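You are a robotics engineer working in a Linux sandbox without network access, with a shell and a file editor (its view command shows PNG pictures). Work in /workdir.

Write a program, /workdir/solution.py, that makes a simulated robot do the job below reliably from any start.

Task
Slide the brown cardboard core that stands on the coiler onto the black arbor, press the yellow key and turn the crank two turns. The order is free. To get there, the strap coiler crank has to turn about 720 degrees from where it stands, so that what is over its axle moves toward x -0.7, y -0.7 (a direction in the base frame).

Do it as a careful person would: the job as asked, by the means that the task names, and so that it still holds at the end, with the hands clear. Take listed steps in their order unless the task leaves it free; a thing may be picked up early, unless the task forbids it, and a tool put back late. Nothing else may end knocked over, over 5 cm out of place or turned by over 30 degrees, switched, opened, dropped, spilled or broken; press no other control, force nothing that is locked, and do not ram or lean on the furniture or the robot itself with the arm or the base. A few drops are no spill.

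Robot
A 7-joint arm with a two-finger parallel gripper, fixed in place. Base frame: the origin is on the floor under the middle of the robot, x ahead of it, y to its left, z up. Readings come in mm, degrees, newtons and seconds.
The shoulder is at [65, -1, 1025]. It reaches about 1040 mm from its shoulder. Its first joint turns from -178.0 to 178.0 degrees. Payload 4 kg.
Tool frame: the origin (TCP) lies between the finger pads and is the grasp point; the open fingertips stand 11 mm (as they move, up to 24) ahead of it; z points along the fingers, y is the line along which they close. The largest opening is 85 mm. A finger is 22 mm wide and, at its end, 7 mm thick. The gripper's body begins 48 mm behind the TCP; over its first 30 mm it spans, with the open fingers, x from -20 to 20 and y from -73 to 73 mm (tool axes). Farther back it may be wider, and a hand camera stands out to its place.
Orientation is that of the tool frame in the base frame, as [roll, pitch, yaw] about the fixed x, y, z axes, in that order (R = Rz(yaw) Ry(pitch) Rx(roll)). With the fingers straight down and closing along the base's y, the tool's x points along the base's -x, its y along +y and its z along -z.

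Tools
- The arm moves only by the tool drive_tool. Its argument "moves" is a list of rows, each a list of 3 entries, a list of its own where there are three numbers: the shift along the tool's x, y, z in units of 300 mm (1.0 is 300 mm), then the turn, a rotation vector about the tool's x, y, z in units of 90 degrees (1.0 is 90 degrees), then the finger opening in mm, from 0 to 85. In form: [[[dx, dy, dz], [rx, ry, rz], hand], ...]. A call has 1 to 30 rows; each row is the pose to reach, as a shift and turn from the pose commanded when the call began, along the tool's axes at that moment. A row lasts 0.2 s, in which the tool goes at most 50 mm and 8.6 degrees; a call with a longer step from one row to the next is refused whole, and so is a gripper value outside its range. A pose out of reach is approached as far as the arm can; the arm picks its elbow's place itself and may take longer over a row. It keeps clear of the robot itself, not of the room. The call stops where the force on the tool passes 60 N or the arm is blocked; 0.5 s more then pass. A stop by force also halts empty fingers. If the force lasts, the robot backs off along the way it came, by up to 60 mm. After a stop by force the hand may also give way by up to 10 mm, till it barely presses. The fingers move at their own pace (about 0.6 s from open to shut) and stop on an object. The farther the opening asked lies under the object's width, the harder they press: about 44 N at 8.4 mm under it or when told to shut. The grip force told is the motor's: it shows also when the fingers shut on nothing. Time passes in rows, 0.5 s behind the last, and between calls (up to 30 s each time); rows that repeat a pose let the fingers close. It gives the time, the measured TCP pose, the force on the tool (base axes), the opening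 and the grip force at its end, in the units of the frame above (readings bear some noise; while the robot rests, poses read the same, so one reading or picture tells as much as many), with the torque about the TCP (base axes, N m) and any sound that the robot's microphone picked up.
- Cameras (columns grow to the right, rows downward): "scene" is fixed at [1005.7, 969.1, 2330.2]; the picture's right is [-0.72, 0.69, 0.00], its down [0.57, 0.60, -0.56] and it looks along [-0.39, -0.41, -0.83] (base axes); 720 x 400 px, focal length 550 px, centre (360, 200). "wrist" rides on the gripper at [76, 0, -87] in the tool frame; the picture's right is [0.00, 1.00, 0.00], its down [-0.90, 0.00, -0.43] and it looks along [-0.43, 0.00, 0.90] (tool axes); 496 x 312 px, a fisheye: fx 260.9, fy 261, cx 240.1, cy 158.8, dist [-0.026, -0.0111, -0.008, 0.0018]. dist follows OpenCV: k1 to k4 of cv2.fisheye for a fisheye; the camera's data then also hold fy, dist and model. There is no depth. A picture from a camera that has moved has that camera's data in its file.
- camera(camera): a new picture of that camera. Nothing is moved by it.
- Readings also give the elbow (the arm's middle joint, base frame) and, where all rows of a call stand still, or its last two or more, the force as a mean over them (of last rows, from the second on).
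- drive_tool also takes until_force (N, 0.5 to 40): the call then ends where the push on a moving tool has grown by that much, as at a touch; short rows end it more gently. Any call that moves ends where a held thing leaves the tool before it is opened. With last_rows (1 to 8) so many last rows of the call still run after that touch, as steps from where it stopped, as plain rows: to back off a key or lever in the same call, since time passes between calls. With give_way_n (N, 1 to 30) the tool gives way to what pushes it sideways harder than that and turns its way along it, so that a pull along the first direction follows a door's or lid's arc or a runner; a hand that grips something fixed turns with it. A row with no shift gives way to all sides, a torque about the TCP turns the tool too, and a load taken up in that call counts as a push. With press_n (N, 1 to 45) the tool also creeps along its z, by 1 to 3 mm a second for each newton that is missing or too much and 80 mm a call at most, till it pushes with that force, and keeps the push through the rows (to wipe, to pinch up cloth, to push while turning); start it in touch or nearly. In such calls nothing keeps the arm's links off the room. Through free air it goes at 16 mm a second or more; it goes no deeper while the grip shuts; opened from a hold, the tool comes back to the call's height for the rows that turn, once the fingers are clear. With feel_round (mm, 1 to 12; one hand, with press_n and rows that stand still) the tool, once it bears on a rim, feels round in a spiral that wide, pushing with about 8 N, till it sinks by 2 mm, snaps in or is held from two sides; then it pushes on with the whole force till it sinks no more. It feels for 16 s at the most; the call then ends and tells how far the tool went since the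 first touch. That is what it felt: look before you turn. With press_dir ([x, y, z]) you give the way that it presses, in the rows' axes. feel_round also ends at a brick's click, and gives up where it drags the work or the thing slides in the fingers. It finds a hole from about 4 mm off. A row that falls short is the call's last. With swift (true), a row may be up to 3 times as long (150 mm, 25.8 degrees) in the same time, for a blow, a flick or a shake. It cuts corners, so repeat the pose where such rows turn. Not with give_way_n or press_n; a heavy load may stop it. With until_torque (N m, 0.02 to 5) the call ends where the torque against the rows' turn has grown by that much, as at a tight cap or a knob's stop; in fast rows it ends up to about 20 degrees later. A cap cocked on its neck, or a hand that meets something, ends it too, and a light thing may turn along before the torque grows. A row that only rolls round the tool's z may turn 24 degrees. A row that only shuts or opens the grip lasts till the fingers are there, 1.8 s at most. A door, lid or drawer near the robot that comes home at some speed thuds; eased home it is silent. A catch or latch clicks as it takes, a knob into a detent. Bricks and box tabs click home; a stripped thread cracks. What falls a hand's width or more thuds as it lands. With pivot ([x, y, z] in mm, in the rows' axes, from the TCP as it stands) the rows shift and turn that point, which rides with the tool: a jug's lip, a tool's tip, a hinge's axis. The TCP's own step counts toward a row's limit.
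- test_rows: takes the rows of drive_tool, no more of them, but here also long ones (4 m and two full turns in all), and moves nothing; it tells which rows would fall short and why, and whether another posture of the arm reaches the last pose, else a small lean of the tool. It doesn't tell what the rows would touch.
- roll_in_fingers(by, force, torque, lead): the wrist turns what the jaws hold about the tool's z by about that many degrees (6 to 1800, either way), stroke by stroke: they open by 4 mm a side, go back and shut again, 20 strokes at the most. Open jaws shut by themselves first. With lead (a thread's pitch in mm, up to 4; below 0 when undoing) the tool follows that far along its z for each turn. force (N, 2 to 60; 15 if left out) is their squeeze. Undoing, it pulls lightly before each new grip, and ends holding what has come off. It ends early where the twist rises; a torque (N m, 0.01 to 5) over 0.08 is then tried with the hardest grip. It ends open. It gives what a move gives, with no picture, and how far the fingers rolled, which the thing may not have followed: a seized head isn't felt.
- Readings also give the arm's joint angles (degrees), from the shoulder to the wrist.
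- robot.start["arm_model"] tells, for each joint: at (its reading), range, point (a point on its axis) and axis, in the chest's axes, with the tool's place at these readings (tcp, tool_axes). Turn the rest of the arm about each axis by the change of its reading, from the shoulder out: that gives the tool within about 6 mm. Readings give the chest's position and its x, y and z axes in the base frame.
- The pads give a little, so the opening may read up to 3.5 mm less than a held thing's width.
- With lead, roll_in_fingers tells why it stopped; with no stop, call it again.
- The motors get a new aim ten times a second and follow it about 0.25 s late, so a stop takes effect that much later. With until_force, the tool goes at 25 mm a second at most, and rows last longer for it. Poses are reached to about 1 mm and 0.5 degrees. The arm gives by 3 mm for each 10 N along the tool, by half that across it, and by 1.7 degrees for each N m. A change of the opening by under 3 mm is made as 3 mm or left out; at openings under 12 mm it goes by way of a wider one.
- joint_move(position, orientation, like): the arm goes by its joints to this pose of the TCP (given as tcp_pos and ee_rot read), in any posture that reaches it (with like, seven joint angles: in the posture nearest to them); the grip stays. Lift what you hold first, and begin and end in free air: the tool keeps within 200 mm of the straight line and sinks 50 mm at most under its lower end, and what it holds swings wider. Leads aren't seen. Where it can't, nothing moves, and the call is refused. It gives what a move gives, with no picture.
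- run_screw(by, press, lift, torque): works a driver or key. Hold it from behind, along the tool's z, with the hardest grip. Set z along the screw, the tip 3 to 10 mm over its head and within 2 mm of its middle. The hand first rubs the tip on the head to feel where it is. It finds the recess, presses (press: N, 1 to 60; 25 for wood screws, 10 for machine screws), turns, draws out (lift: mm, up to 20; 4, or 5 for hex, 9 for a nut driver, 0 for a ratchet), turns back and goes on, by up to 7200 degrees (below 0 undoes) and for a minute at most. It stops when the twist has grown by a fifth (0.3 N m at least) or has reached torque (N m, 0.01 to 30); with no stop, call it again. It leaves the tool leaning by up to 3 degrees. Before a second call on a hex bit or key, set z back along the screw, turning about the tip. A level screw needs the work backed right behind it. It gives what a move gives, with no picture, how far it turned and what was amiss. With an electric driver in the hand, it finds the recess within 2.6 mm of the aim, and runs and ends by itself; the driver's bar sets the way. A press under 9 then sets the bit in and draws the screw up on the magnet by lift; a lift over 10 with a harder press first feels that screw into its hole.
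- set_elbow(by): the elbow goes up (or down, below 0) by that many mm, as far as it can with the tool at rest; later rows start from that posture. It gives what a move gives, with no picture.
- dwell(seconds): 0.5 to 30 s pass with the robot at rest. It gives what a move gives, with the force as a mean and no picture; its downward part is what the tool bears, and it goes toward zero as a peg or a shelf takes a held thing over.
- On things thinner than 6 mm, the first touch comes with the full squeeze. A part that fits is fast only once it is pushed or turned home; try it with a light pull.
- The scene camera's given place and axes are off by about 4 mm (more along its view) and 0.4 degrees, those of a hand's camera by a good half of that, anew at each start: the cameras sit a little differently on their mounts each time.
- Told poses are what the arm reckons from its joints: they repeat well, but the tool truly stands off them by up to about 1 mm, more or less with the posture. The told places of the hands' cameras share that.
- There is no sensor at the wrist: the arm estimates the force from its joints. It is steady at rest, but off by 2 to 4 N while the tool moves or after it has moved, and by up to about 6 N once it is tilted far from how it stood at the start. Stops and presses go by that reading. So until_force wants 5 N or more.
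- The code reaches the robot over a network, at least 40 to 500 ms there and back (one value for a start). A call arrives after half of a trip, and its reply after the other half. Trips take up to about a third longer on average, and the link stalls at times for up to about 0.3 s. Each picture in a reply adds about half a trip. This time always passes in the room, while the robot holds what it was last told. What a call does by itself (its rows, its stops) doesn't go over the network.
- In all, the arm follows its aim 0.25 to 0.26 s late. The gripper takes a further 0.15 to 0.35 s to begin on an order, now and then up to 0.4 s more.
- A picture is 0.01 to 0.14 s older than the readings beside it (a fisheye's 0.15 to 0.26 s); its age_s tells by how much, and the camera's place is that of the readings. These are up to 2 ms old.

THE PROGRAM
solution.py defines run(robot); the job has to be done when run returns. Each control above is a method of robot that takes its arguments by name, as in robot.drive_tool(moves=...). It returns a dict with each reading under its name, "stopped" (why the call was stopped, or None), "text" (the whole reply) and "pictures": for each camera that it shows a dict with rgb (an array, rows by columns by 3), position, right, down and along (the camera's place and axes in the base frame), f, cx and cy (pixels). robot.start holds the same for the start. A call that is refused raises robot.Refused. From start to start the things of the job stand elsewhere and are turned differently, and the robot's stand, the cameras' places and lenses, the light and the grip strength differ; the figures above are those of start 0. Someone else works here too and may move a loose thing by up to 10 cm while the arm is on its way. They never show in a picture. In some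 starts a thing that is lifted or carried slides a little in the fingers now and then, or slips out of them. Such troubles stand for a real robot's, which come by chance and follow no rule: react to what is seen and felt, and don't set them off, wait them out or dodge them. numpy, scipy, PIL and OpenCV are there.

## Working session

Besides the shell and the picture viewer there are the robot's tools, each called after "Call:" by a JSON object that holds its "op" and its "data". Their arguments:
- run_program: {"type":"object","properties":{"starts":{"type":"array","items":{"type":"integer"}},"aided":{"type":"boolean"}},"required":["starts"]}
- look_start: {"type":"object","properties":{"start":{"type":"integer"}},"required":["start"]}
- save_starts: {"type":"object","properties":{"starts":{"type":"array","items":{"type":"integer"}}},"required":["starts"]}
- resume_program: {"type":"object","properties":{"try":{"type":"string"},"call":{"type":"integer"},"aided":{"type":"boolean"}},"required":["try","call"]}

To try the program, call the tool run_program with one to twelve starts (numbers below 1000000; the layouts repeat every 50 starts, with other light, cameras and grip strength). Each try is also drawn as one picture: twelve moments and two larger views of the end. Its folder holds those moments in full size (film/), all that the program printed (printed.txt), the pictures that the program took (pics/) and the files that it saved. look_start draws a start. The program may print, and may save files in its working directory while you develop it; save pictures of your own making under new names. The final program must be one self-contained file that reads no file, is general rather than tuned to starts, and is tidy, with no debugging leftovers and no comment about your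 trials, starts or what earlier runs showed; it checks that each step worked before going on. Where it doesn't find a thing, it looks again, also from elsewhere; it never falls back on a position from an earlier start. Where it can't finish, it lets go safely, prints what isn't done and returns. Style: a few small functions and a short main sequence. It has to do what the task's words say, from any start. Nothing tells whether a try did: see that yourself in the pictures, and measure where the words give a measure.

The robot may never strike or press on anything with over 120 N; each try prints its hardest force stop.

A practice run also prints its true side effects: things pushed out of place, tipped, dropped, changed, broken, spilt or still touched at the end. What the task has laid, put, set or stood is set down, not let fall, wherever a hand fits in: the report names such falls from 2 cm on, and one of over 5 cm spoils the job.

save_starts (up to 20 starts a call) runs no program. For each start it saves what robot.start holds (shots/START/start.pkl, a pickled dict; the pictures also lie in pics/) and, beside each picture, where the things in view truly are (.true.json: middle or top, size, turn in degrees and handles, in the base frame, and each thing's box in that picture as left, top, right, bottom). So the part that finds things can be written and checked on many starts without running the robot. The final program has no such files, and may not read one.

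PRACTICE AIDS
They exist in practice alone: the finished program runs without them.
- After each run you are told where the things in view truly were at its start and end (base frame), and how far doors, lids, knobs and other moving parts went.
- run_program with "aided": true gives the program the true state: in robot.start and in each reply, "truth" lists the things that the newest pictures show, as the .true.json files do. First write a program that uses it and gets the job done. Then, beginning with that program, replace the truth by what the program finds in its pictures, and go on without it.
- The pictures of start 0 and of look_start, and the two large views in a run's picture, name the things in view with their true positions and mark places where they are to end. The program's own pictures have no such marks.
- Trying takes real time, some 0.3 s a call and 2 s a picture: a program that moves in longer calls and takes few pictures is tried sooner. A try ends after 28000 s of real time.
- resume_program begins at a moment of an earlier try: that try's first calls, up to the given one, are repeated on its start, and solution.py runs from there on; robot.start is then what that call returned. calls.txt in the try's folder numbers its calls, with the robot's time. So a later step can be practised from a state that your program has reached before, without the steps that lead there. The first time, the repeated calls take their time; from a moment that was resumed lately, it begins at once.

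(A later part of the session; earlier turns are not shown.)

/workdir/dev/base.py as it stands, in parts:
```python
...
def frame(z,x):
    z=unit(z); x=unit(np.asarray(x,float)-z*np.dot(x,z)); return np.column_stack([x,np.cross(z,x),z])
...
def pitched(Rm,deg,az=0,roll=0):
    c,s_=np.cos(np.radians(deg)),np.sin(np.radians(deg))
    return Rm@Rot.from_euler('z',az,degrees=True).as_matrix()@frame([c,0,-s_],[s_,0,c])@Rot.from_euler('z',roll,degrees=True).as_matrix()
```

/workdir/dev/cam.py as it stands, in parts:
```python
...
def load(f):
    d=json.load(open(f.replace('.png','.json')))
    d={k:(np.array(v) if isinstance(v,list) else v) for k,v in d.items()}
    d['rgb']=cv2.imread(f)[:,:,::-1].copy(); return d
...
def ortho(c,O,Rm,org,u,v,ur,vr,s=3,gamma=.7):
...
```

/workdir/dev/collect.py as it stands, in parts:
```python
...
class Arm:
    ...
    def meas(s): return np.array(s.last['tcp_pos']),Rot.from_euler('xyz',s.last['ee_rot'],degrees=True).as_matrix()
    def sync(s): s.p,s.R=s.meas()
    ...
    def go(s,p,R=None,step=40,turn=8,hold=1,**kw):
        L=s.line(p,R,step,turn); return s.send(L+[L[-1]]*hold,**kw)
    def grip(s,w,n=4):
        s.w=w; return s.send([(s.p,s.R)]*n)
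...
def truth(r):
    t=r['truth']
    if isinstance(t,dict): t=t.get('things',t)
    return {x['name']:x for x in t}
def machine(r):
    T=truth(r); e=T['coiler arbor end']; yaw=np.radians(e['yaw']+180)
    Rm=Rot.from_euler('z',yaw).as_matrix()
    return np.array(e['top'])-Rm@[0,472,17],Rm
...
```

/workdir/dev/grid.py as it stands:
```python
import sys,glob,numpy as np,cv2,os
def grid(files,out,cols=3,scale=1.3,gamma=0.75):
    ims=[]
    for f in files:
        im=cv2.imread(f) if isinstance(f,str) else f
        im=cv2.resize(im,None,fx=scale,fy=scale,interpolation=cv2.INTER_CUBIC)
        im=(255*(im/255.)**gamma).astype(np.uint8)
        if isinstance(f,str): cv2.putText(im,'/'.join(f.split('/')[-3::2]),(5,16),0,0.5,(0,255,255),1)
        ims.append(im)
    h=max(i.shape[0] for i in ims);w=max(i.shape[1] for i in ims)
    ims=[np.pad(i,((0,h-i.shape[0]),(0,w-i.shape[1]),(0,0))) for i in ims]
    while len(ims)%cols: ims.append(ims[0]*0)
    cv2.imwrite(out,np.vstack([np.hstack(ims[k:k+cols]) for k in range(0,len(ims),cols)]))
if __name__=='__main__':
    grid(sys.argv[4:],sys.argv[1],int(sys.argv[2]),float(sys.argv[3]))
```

```bash
cd /workdir; python3 dev/grid.py pics/g.png 4 1.0 $(ls runs/011_start2/pics/*wrist.png | tail -n +2); python3 - <<'E'
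import pickle,numpy as np
from scipy.spatial.transform import Rotation as Rot
O,Rm,st,log=pickle.load(open('runs/011_start2/log.pkl','rb'))
print(Rm.T@O)
for tag,r,l in log:
    c=[t for t in r['truth'] if t['name']=='card core']
    print(tag,np.round(Rm.T@(l['tcp_pos']-O),1),l['joint angles'],l['elbow'],c and (np.round(Rm.T@(c[0]['centre']-O),1),c[0]['yaw'],c[0]['tilt']))
E
```

```text
[ 639.93163697 -232.29080118  840.        ]
over [-100.   219.7  260. ] [51.2, 8.2, 2.1, 92.8, 1.7, 54.4, -4.7] [101.8, 43.9, 1441.0] (array([ -7.8, 271.9,  95. ]), -178.0, 0)
pre [-44.  302.7 163.8] [100.8, 41.3, 18.8, 106.7, 81.6, 63.0, -144.4] [13.0, 275.0, 1338.9] (array([ -7.8, 271.9,  95. ]), -178.0, 0)
grip [ -8.9 274.2  99.5] [95.6, 50.1, 19.7, 105.8, 88.1, 58.0, -153.8] [33.8, 323.0, 1293.0] (array([ -6.4, 271.9,  95. ]), -178.0, 0)
lift [ -9.3 273.8 135.4] [95.6, 45.5, 19.7, 105.6, 86.8, 58.6, -148.6] [36.0, 300.9, 1318.0] (array([ -7.1, 272.6, 131. ]), -178.0, 0)
A1 [-44.3 526.   65.4] [107.7, 53.3, 9.4, 96.2, 90.6, 58.6, -52.1] [-36.9, 324.0, 1275.2] (array([-41. , 520.1,  66. ]), -136.0, 91)
A2 [-74.9 525.5 -19.5] [108.0, 62.8, 4.9, 97.2, 94.2, 63.5, -63.7] [-49.9, 358.0, 1216.9] (array([-72.1, 520.1, -19. ]), -136.0, 91)
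ins [  2.3 600.    1.1] [104.0, 67.2, 4.0, 74.3, 88.4, 62.0, -43.5] [-28.0, 378.1, 1188.0] (array([  5.7, 596.5,   1. ]), -133.0, 89)
in [ -1.9 592.1   1.5] [104.0, 66.3, 4.2, 76.7, 89.2, 61.7, -45.2] [-28.1, 375.0, 1193.1] (array([  1.4, 588. ,   1. ]), -133.0, 89)
back [-86.1 591.9  32.3] [108.5, 59.8, -1.6, 87.1, 88.0, 70.0, -49.6] [-49.9, 346.9, 1237.2] (array([  56.6,  332. , -775. ]), -144.0, 90)
prekey [-140.1  380.     9.9] [107.3, 70.8, 2.0, 104.9, 83.1, 88.6, -175.4] [-52.8, 381.0, 1163.2] (array([  56.6,  332. , -775. ]), -144.0, 90)
crank [-100.6 -123.    98.3] [-38.3, 43.4, -51.9, 103.2, -10.9, 18.1, -29.5] [279.1, -183.0, 1334.0] (array([  56.6,  332. , -775. ]), -144.0, 90)
```

View /workdir/pics/g.png

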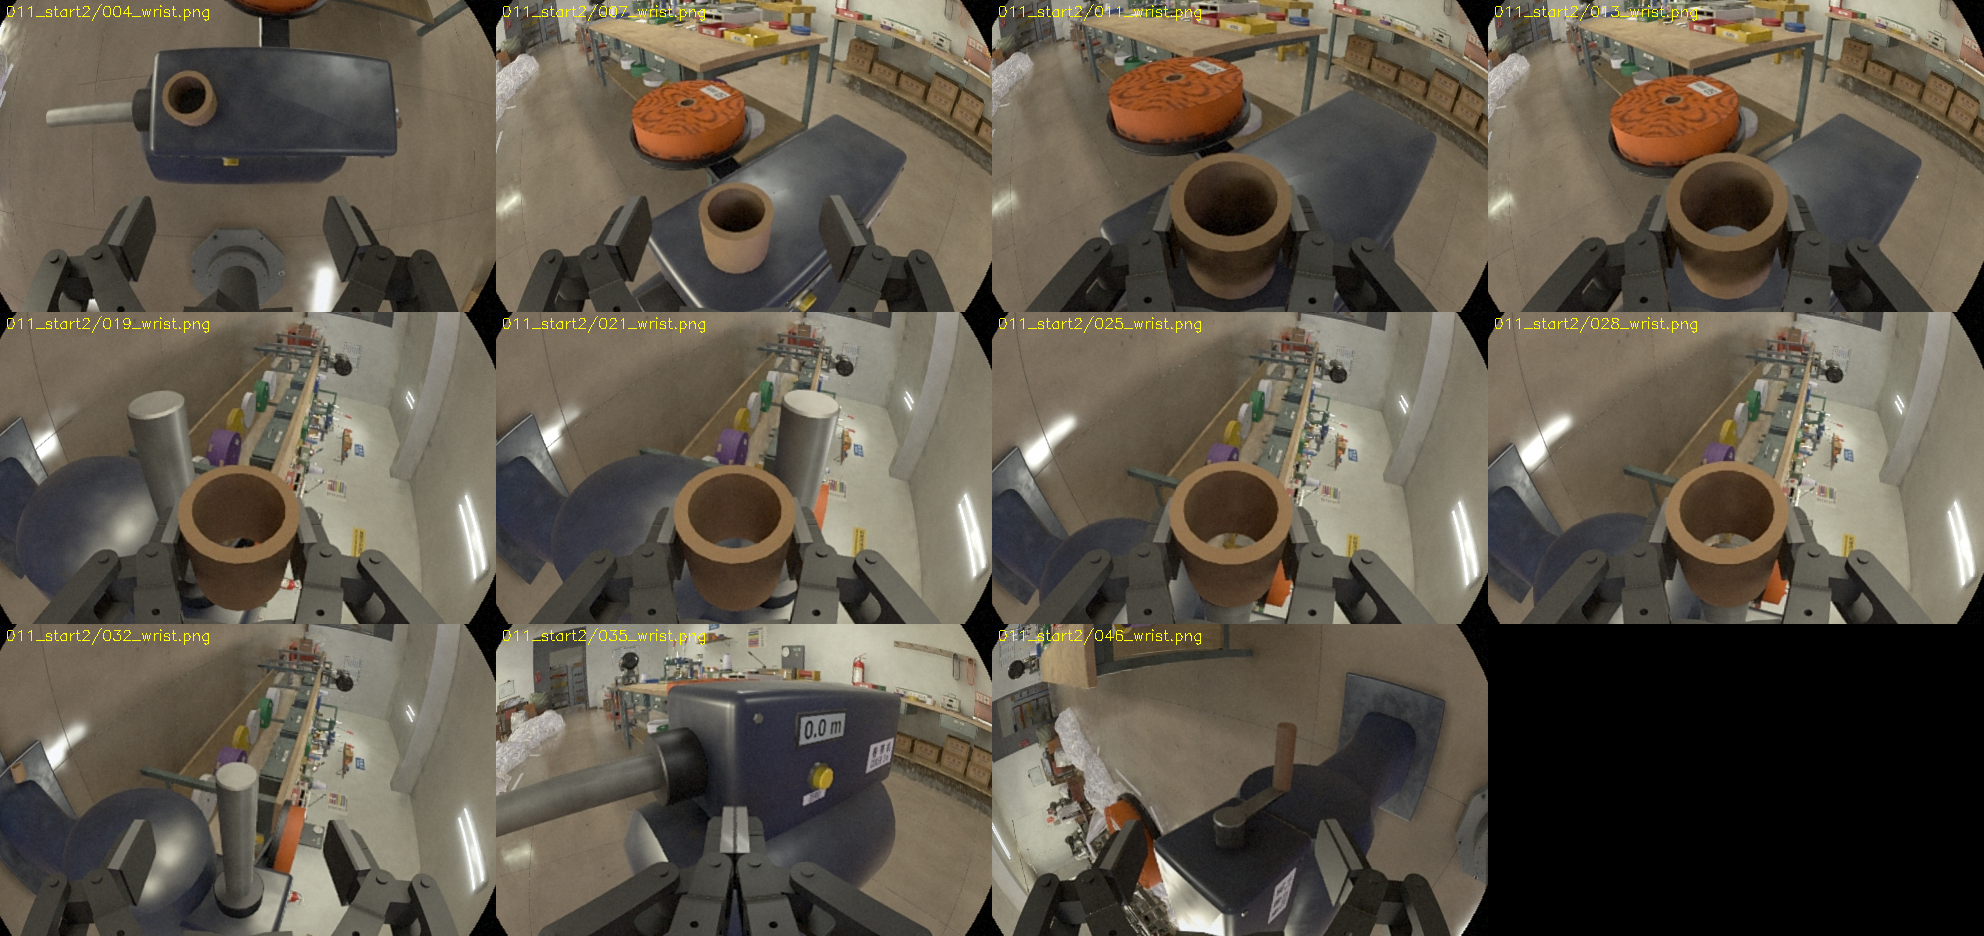

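```bash
cd /workdir; cat > dev/m2.py <<'E'
import sys;sys.path.insert(0,'dev')
from cam import *; from grid import grid
I=np.eye(3);O=np.zeros(3)
grid([ortho(load(f'shots/{i}/pics/000_scene.png'),O,I,[0,0,741],[0,-1,0],[-1,0,0],(-300,250),(-280,280),0.9) for i in(0,8,9,11,31,21,41,17)],'pics/g.png',4,1,1)
E
python3 dev/m2.py; python3 - <<'E'
import pickle,numpy as np
print({tuple(np.round(pickle.load(open(f'/workdir/shots/{i}/start.pkl','rb'))['chest position'])) for i in range(50)})
print([round(pickle.load(open(f'/workdir/shots/{i}/start.pkl','rb'))['joint angles'][6]) for i in range(50)])
E
```

```text
{(np.float64(0.0), np.float64(-0.0), np.float64(1025.0))}
[106, 143, 138, 154, 138, 141, 145, 110, 110, 107, 152, 116, 125, 139, -138, 96, 90, 100, 148, 149, -154, 139, 122, 155, 137, 126, 134, 144, 118, 137, 117, 81, 143, 110, 143, 143, 150, 138, 117, 139, 137, 87, 157, 130, 143, 99, 84, -163, 91, 153]
```

View /workdir/pics/g.png

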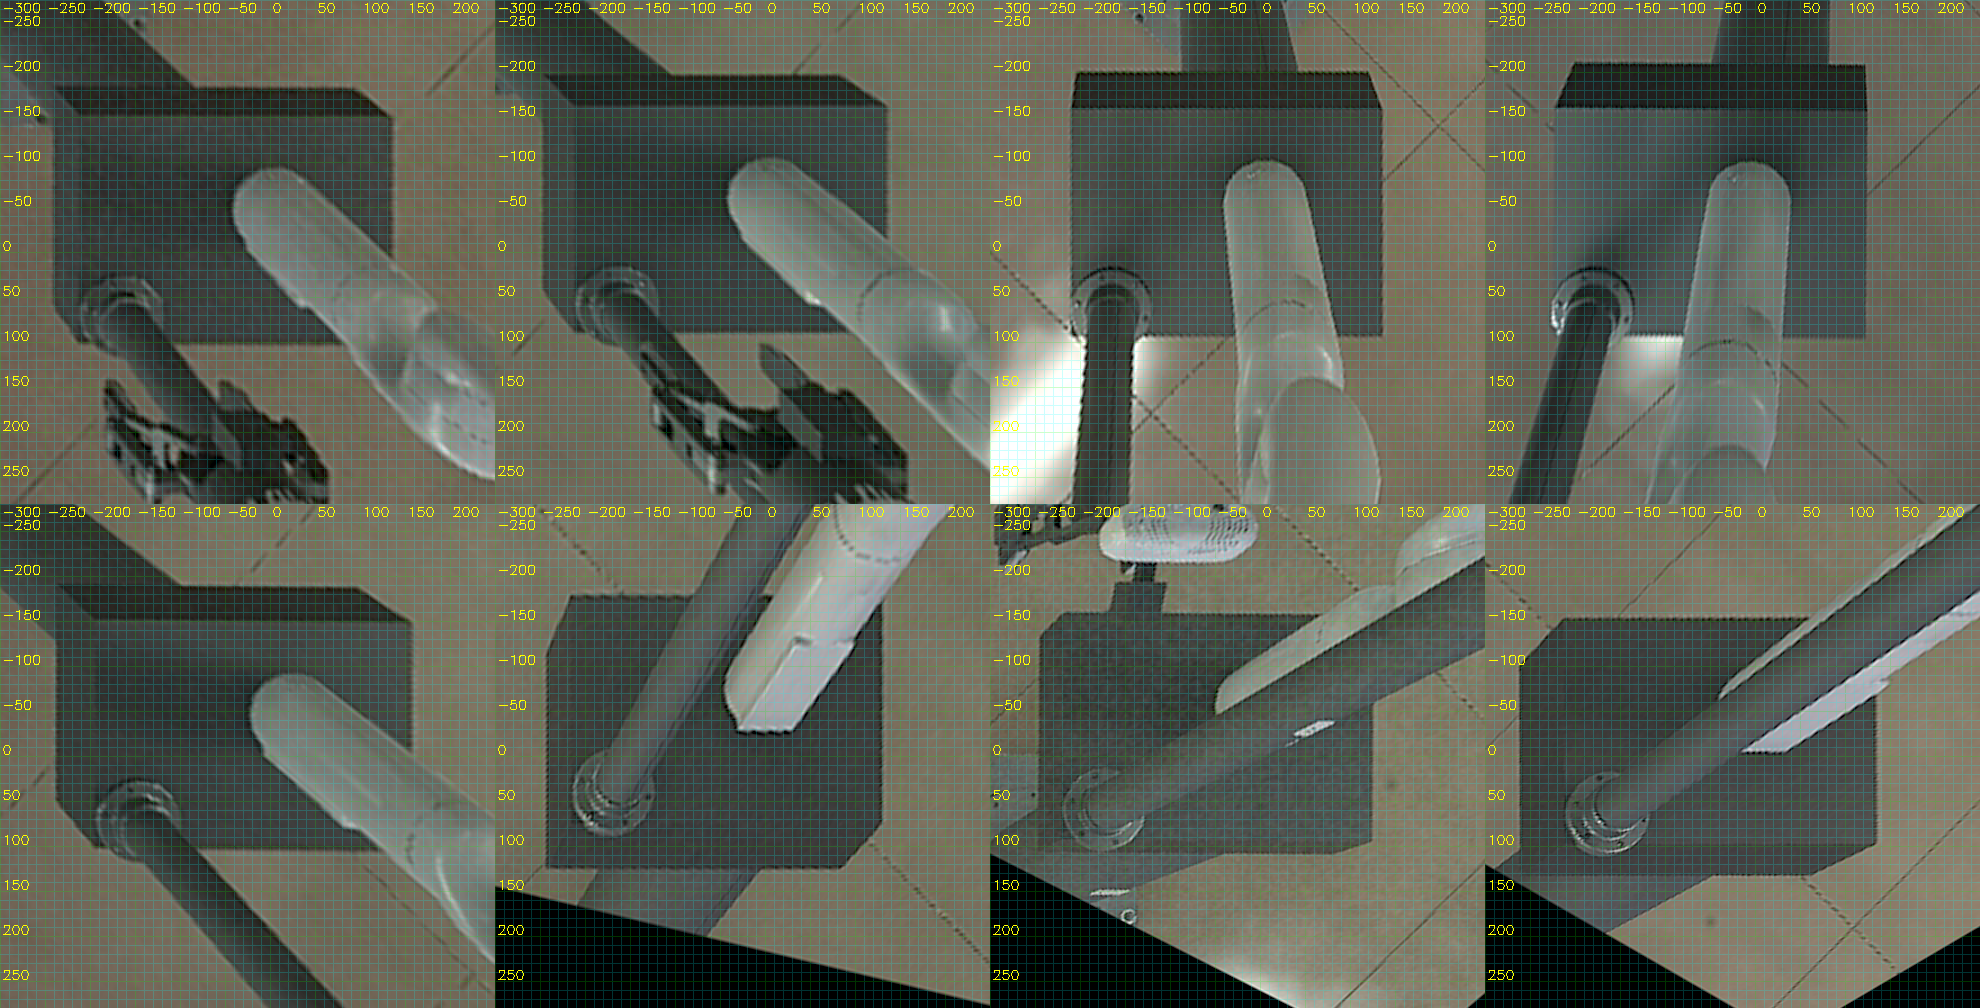

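```bash
cd /workdir; cat > dev/posture.py <<'E'
import sys;sys.path.insert(0,'dev')
from base import *; import kin
def ik0(p,R,q):
    q=np.array(q,float)
    for _ in range(80):
        t,Rt,P,A=kin.fk(q); e=np.r_[(p-t)/300,Rot.from_matrix(R@Rt.T).as_rotvec()]
        if np.linalg.norm(e)<1e-3:break
        J=np.vstack([np.cross(A,t-P).T/300,A.T]); J[:,2]=0
        dq=J.T@np.linalg.solve(J@J.T+1e-3*np.eye(6),e); q+=np.degrees(dq*min(1,0.3/np.abs(dq).max()))
    q[[4,6]]=(q[[4,6]]+180)%360-180
    return q
LAY=[(45,640,-282),(45,640,-182),(45,740,-282),(45,740,-182),(0,740,-282),(0,690,-182)]
def show(tag,ps,R):
    Q=[]
    for yaw,n,a in LAY:
        Rm=Rot.from_euler('z',yaw,degrees=True).as_matrix(); O=Rm@[n,a,840]
        for p in ps:
            P=O+Rm@np.array(p,float); w=P-310*(Rm@R)[:,2]
            q=ik0(P,Rm@R,[np.degrees(np.arctan2(w[1],w[0]-60)),40,0,90,0,40,0])
            if q[5]<0: q[5]*=-1; q[4]=q[4]%360-180; q[6]=q[6]%360-180
            Q.append(q)
    Q=np.array(Q); print(tag,' '.join('%d..%d'%(Q[:,k].min(),Q[:,k].max()) for k in(0,1,3,4,5,6)))
I=np.eye(3)
cores=[(n,a,98) for n in(-45,45) for a in(30,170,305)]
for ph in(15,22):
  for az in(25,35,45): show(f'pick {ph} {az}',cores,pitched(I,ph,az))
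for ph in(15,22):
  for e in(30,45,60):
    d=np.array([np.cos(np.radians(e)),0,-np.sin(np.radians(e))]);a=np.array([0,1,0.])
    show(f'ins {ph} {e}',[(0,470,0),(0,605,0)],frame(d*np.cos(np.radians(ph))+a*np.sin(np.radians(ph)),-a))
for ph in(0,20,35):
  for az in(30,40):
    for roll in(45,90): show(f'key {ph} {az} {roll}',[(-135,225,-15)],pitched(I,ph,az,roll))
E
python3 dev/posture.py
```

```text
pick 15 25 -46..52 42..59 73..137 -162..-96 48..75 -179..179
pick 15 35 -47..44 43..65 59..133 -143..-84 50..75 122..177
pick 15 45 -47..39 43..73 40..126 -124..-75 54..82 112..171
pick 22 25 -44..53 36..57 72..135 -162..-87 36..62 123..177
pick 22 35 -46..45 36..62 58..131 -141..-77 40..69 115..172
pick 22 45 -46..40 38..70 39..124 -121..-70 46..79 107..164
ins 15 30 14..93 49..62 75..121 -176..177 26..51 80..119
ins 15 45 12..89 42..60 65..113 -164..179 6..22 -171..147
ins 15 60 11..85 40..63 47..100 -41..17 8..36 -140..-64
ins 22 30 9..89 50..61 79..121 -179..179 24..54 70..97
ins 22 45 8..86 43..59 69..113 -177..173 4..27 -178..104
ins 22 60 7..82 41..61 53..101 -78..-3 9..28 -118..-24
key 0 30 45 -37..31 74..85 115..137 -134..-106 94..115 144..170
key 0 30 90 -37..31 74..85 115..137 -134..-106 94..115 99..125
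key 0 40 45 -39..25 74..80 106..130 -120..-96 90..101 135..164
key 0 40 90 -39..25 74..80 106..130 -120..-96 90..101 90..119
key 20 30 45 -34..33 58..65 122..145 -140..-115 70..92 135..157
key 20 30 90 -34..33 58..65 122..145 -140..-115 70..92 90..112
key 20 40 45 -37..28 58..61 113..138 -123..-99 68..80 126..153
key 20 40 90 -37..28 58..61 113..138 -123..-99 68..80 81..108
key 35 30 45 -29..38 46..47 120..144 -144..-112 48..64 121..143
key 35 30 90 -29..38 46..47 120..144 -144..-112 48..64 76..98
key 35 40 45 -32..33 46..48 113..138 -126..-94 48..57 113..139
key 35 40 90 -32..33 46..48 113..138 -126..-94 48..57 68..94
```

```bash
cd /workdir; cat dev/base.py > solution.py; cat >> solution.py <<'E'
def run(robot):
    A=Arm(robot); O,Rm=machine(robot.start); W=lambda *v:O+Rm@np.array(v,float)
    o=Rm.T@O; O=Rm@[round((o[0]-640)/50)*50+640,round((o[1]+282)/50)*50-282,840]
    log=[]
    def pic(tag,cam='wrist'):
        r=robot.camera(camera=cam); T=truth(r)
        log.append((tag,dict(r),dict(A.last))); pickle.dump((O,Rm,dict(robot.start),log),open('log.pkl','wb'))
        c=T.get('card core')
        if c and tag in('pre','lift','ins0','ins','in','back'): print(tag,np.round(Rm.T@(c['centre']-O)),c['tilt'],c['yaw'],np.round(A.meas()[1].T@(c['centre']-A.meas()[0])),A.last['gripper_width'],A.last['grip_force'],np.round(A.last['joint angles']))
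        return T
    def jump(p,R,like):
        w=p-310*R[:,2]; az=np.degrees(np.arctan2(w[1],w[0]-60))
        A.last=robot.joint_move(position=list(p),orientation=list(Rot.from_matrix(R).as_euler('xyz',degrees=True)),like=[az]+like); A.sync()
    jump(W(-100,220,260),pitched(Rm,65),[10,0,90,0,50,0]); A.go(A.p,hold=1)
    core=np.array(pic('over')['card core']['centre'])
    R=pitched(Rm,15,35)
    jump(core+[0,0,160]-R[:,2]*30,R,[30,0,110,60,-50,-20])
    for k in range(3):
        A.go(core+[0,0,55]-R[:,2]*50,R); old=core; core=np.array(pic('pre')['card core']['centre'])
        if np.linalg.norm(core-old)<10: break
    A.go(core+[0,0,3]-R[:,2]*2,R,step=15,until_force=8)
    A.grip(48,1); pic('grip')
    A.go(A.p+[0,0,35],step=20); pic('lift')
    ph=np.radians(15); e=np.radians(28)
    d=Rm@[np.cos(e),0,-np.sin(e)]; a=Rm[:,1]
    Ri=frame(d*np.cos(ph)+a*np.sin(ph),-a); y=Ri[:,1]
    A.go(W(-20,420,140),R,hold=0); A.go(W(-50,612,60),Ri,hold=0)
    A.go(W(0,612,0),Ri); T=pic('ins0')
    if 'card core' in T and A.last['gripper_width']>49:
        A.go(A.p+W(0,596,0)-T['card core']['centre'],Ri); T=pic('ins')
        A.go(A.p+W(0,578,0)-T['card core']['centre'],Ri,step=10,until_force=6); T=pic('enter')
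        if A.go(A.p+W(0,472,0)-T['card core']['centre'],Ri,step=10,until_force=8):
            T=pic('in')
            A.grip(85,1)
        A.go(A.p-d*90*(A.w==85),step=25); pic('back')
    if A.w!=85: return
    A.go(W(-80,450,230),Ri,hold=0)
    jump(W(-140,40,230),pitched(Rm,45,30,90),[30,0,100,-80,50,50])
    Rk=pitched(Rm,10,40,90)
    tip=Rk@[11,0,24]; 
    A.w=0
    A.go(W(-170,60,60),pitched(Rm,25,40,90),hold=0)
    A.go(W(-83-30,232,-15)-tip,Rk); pic('prekey'); A.show()
    A.go(W(-83+14,232,-15)-tip,Rk,step=4,until_force=20); print(Rm.T@(A.meas()[0]+tip-O))
    A.go(W(-83-30,232,-15)-tip,Rk,hold=0)
    A.go(W(-170,60,60),pitched(Rm,25,40,90),hold=0); A.w=85
    G=lambda phi:pitched(Rm,phi,0,90)@Rot.from_euler('y',-5,degrees=True).as_matrix()
    R=G(45)
    A.go(W(0,-110,0)-140*R[:,2],R); pic('crank'); A.show()
E
cp solution.py dev/collect.py
```

```text
(no output)
```

Call:
{"op": "run_program", "data": {"starts": [4,14], "aided": true}}

```text
start 4: the program ran to its end; ended at 69 s after 34 calls; force stops 0; side effects: none; picture: runs/012_start4/film.png
truly, at the start (base frame, mm): card core middle [573.0, 368.0, 935.0], turned 4.0 degrees; coiler arbor end top [248.0, 658.0, 857.0], turned -135.0 degrees; strap coiler zero key middle [363.0, 433.0, 825.0], slid to -0.0 (shut 0.0, open 5.0); strap coiler crank middle [611.0, 294.0, 792.0], turned to 0.0 degrees (shut 0.0, open 360.0)
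truly, at the end (base frame, mm): card core middle [248.0, 657.0, 837.0], turned -135.0 degrees; coiler arbor end top [248.0, 658.0, 857.0], turned -135.0 degrees; strap coiler zero key middle [363.0, 433.0, 825.0], slid to -0.0 (shut 0.0, open 5.0); strap coiler crank middle [611.0, 294.0, 792.0], turned to -0.0 degrees (shut 0.0, open 360.0)
truly, parts that move: strap coiler zero key slides from 0 (shut) to 5 (open) mm: -0 at the start, -0 to 5 on the way, -0 at the end; strap coiler crank turns from 0 (shut) to 360 (open) degrees: 0 at the start, 0 to 0 on the way, -0 at the end; strap coiler arbor turns from 0 (shut) to 360 (open) degrees: 0 at the start, 0 to 0 on the way, -0 at the end; strap coiler roll turntable turns from 0 (shut) to 360 (open) degrees: -0 at the start, -0 to -0 on the way, -0 at the end
pre [25. 37. 95.] 0 4.0 [-53.   0.  64.] 85.2 0.1 [  9.  41.   9. 105.  85. -76. -36.]
lift [ 25.  38. 130.] 0 4.0 [-3.  0.  2.] 50.9 6.4 [ 13.  46.   6. 102.  80. -72. -34.]
ins0 [ -0. 617.   3.] 90 -135.0 [-3. -0.  2.] 50.9 5.7 [ 75.  64. -34.  91. -46. -58. -51.]
ins [ -1. 596.   0.] 90 -135.0 [-3. -0.  2.] 50.9 6.3 [ 73.  63. -34.  95. -43. -58. -53.]
in [  1. 472.  -1.] 90 -135.0 [-3.  0.  3.] 50.9 6.6 [ 59.  59. -33. 112. -29. -61. -63.]
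back [ -0. 471.  -3.] 90 -135.0 [21.  2. 90.] 85.2 0.0 [ 63.  51. -37. 124. -37. -69. -66.]
 t 58.8 err [-1.5 -0.1  2.1] 0.1 F [-3.3, 0.7, 0.1] M [-0.17, -0.66, -0.42] w 0.0 16.7 q [5.9, 72.9, -15.1, 136.7, -115.8, 76.9, 122.6]
[-77.28100507 233.59661437 -12.86755626]
 t 69.1 err [-1.4  0.7 -0.5] 0.5 F [-3.7, 1.0, -1.6] M [-0.07, -0.81, -0.47] w 85.2 0.0 q [6.6, 28.2, 10.4, 111.5, -79.5, 40.5, 23.3]

start 14: the program ran to its end; ended at 66 s after 34 calls; force stops 0; side effects: none; picture: runs/012_start14/film.png
truly, at the start (base frame, mm): card core middle [765.0, -32.0, 935.0], turned -110.0 degrees; coiler arbor end top [740.0, 190.0, 857.0], turned 180.0 degrees; strap coiler zero key middle [663.0, -50.0, 825.0], slid to -0.0 (shut 0.0, open 5.0); strap coiler crank middle [740.0, -324.0, 792.0], turned to 0.0 degrees (shut 0.0, open 360.0)
truly, at the end (base frame, mm): card core middle [740.0, 190.0, 837.0], turned -180.0 degrees; coiler arbor end top [740.0, 190.0, 857.0], turned 180.0 degrees; strap coiler zero key middle [663.0, -50.0, 825.0], slid to -0.0 (shut 0.0, open 5.0); strap coiler crank middle [740.0, -324.0, 792.0], turned to -0.0 degrees (shut 0.0, open 360.0)
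truly, parts that move: strap coiler zero key slides from 0 (shut) to 5 (open) mm: -0 at the start, -0 to 4.2 on the way, -0 at the end; strap coiler crank turns from 0 (shut) to 360 (open) degrees: 0 at the start, 0 to 0 on the way, -0 at the end; strap coiler arbor turns from 0 (shut) to 360 (open) degrees: 0 at the start, 0 to 0 on the way, -0 at the end; strap coiler roll turntable turns from 0 (shut) to 360 (open) degrees: -0 at the start, -0 to -0 on the way, -0 at the end
pre [ 25. 250.  95.] 0 -110.0 [-53.  -0.  64.] 85.3 0.2 [-36.  44. -10.  99.  82. -56. -37.]
lift [ 25. 249. 129.] 0 -114.0 [-4.  0.  3.] 50.7 6.1 [-31.  49. -12.  94.  78. -52. -35.]
ins0 [  1. 627.  -2.] 88 176.0 [-15.  -0.   7.] 50.7 6.2 [  8.  64. -38.  98. -30. -51. -50.]
ins [  1. 597.   0.] 88 176.0 [-15.  -0.   8.] 50.7 5.9 [  4.  63. -38. 101. -27. -50. -52.]
in [  1. 471.   0.] 88 176.0 [-14.  -0.   7.] 50.7 5.7 [-14.  61. -40. 110. -12. -48. -55.]
back [ -0. 472.  -3.] 90 -180.0 [ 8.  3. 95.] 85.3 0.0 [-14.  53. -43. 125. -16. -56. -58.]
 t 56.4 err [-0.7  0.1  0.8] 0.2 F [0.6, 0.0, 0.0] M [-0.22, 0.13, 0.24] w 0.0 25.5 q [-36.4, 65.7, 4.3, 111.7, -101.3, 83.2, 86.5]
STOP ['force: [-3.3, 0.5, 2.2]', 'heard: click', "stopped in row 12: the force on the tool changed by as much as was asked; the commanded pose now lies on the row's line, as far along as the tool got"]
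[-78.52358013 232.46604444 -14.46755626]
 t 65.2 err [ 1.3  0.7 -0.2] 0.3 F [2.1, 0.6, -1.6] M [-0.1, 0.02, -0.17] w 85.3 0.1 q [-33.7, 47.3, 30.5, 78.0, -77.6, 60.3, 7.2]
```

```bash
cd /workdir; python3 dev/grid.py pics/g.png 4 1.0 $(ls runs/012_start14/pics/*wrist.png | tail -n +2) $(ls runs/012_start4/pics/*wrist.png | tail -n 6 | sed -n '1p;2p;5p;6p')
```

```text
(no output)
```

View /workdir/pics/g.png

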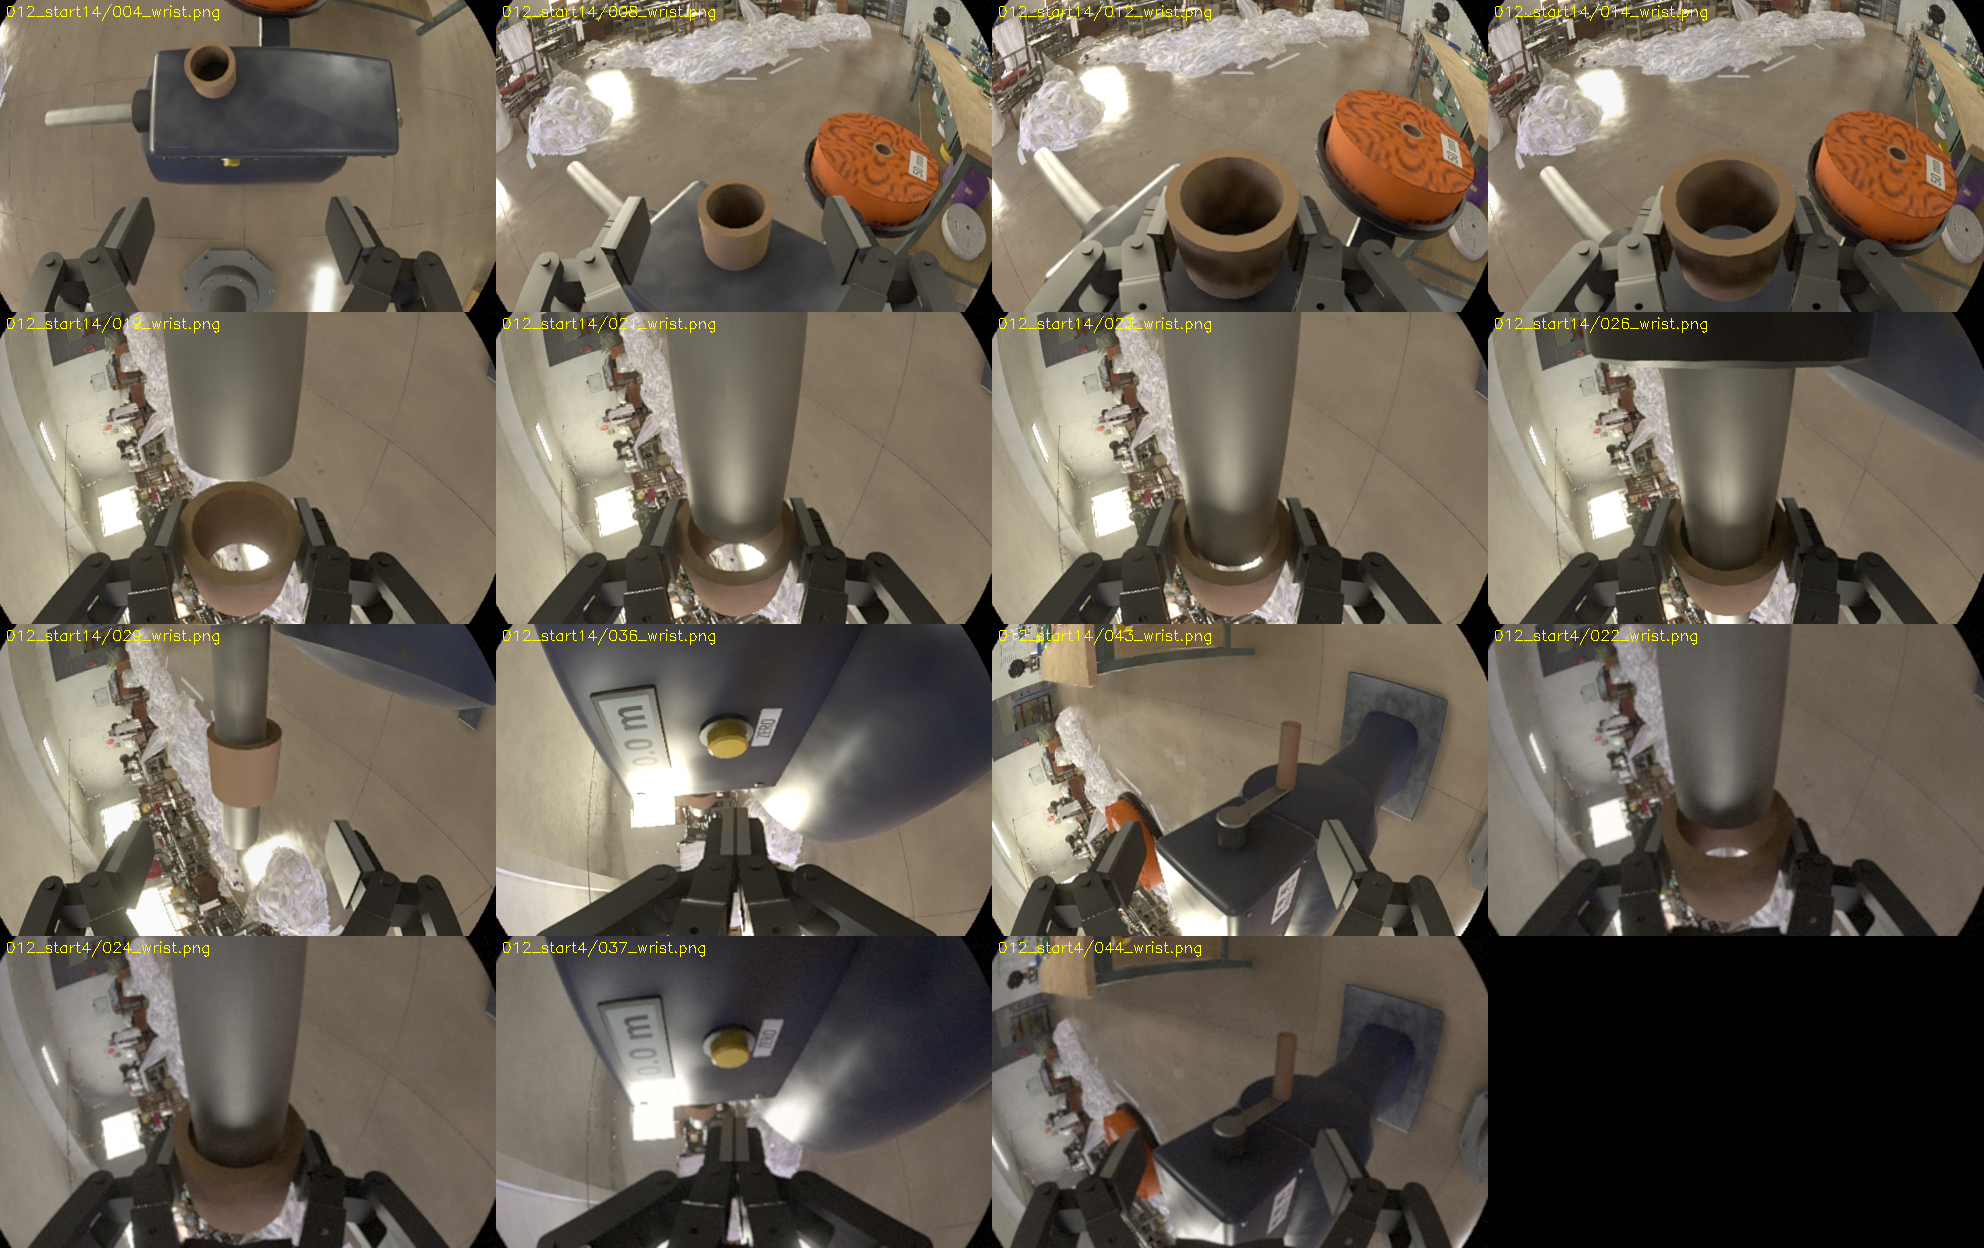

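```bash
cd /workdir; sed -i "s/W(-50,612,60)/W(-50,625,60)/; s/A.go(W(0,612,0),Ri)/A.go(W(0,625,0),Ri)/; s/A.go(core+\[0,0,3\]-R/A.go(core+[0,0,1]-R/; s/W(-83+14,232,-15)-tip,Rk,step=4,until_force=20/W(-83+22,232,-15)-tip,Rk,step=4,until_force=35/; s/pic('prekey'); A.show()/pic('prekey')/; s/pic('crank'); A.show()/pic('crank')/; s/in('pre','lift','ins0','ins','in','back')/in('pre','lift','ins0','in')/" solution.py; cp solution.py dev/collect.py
```

```text
(no output)
```

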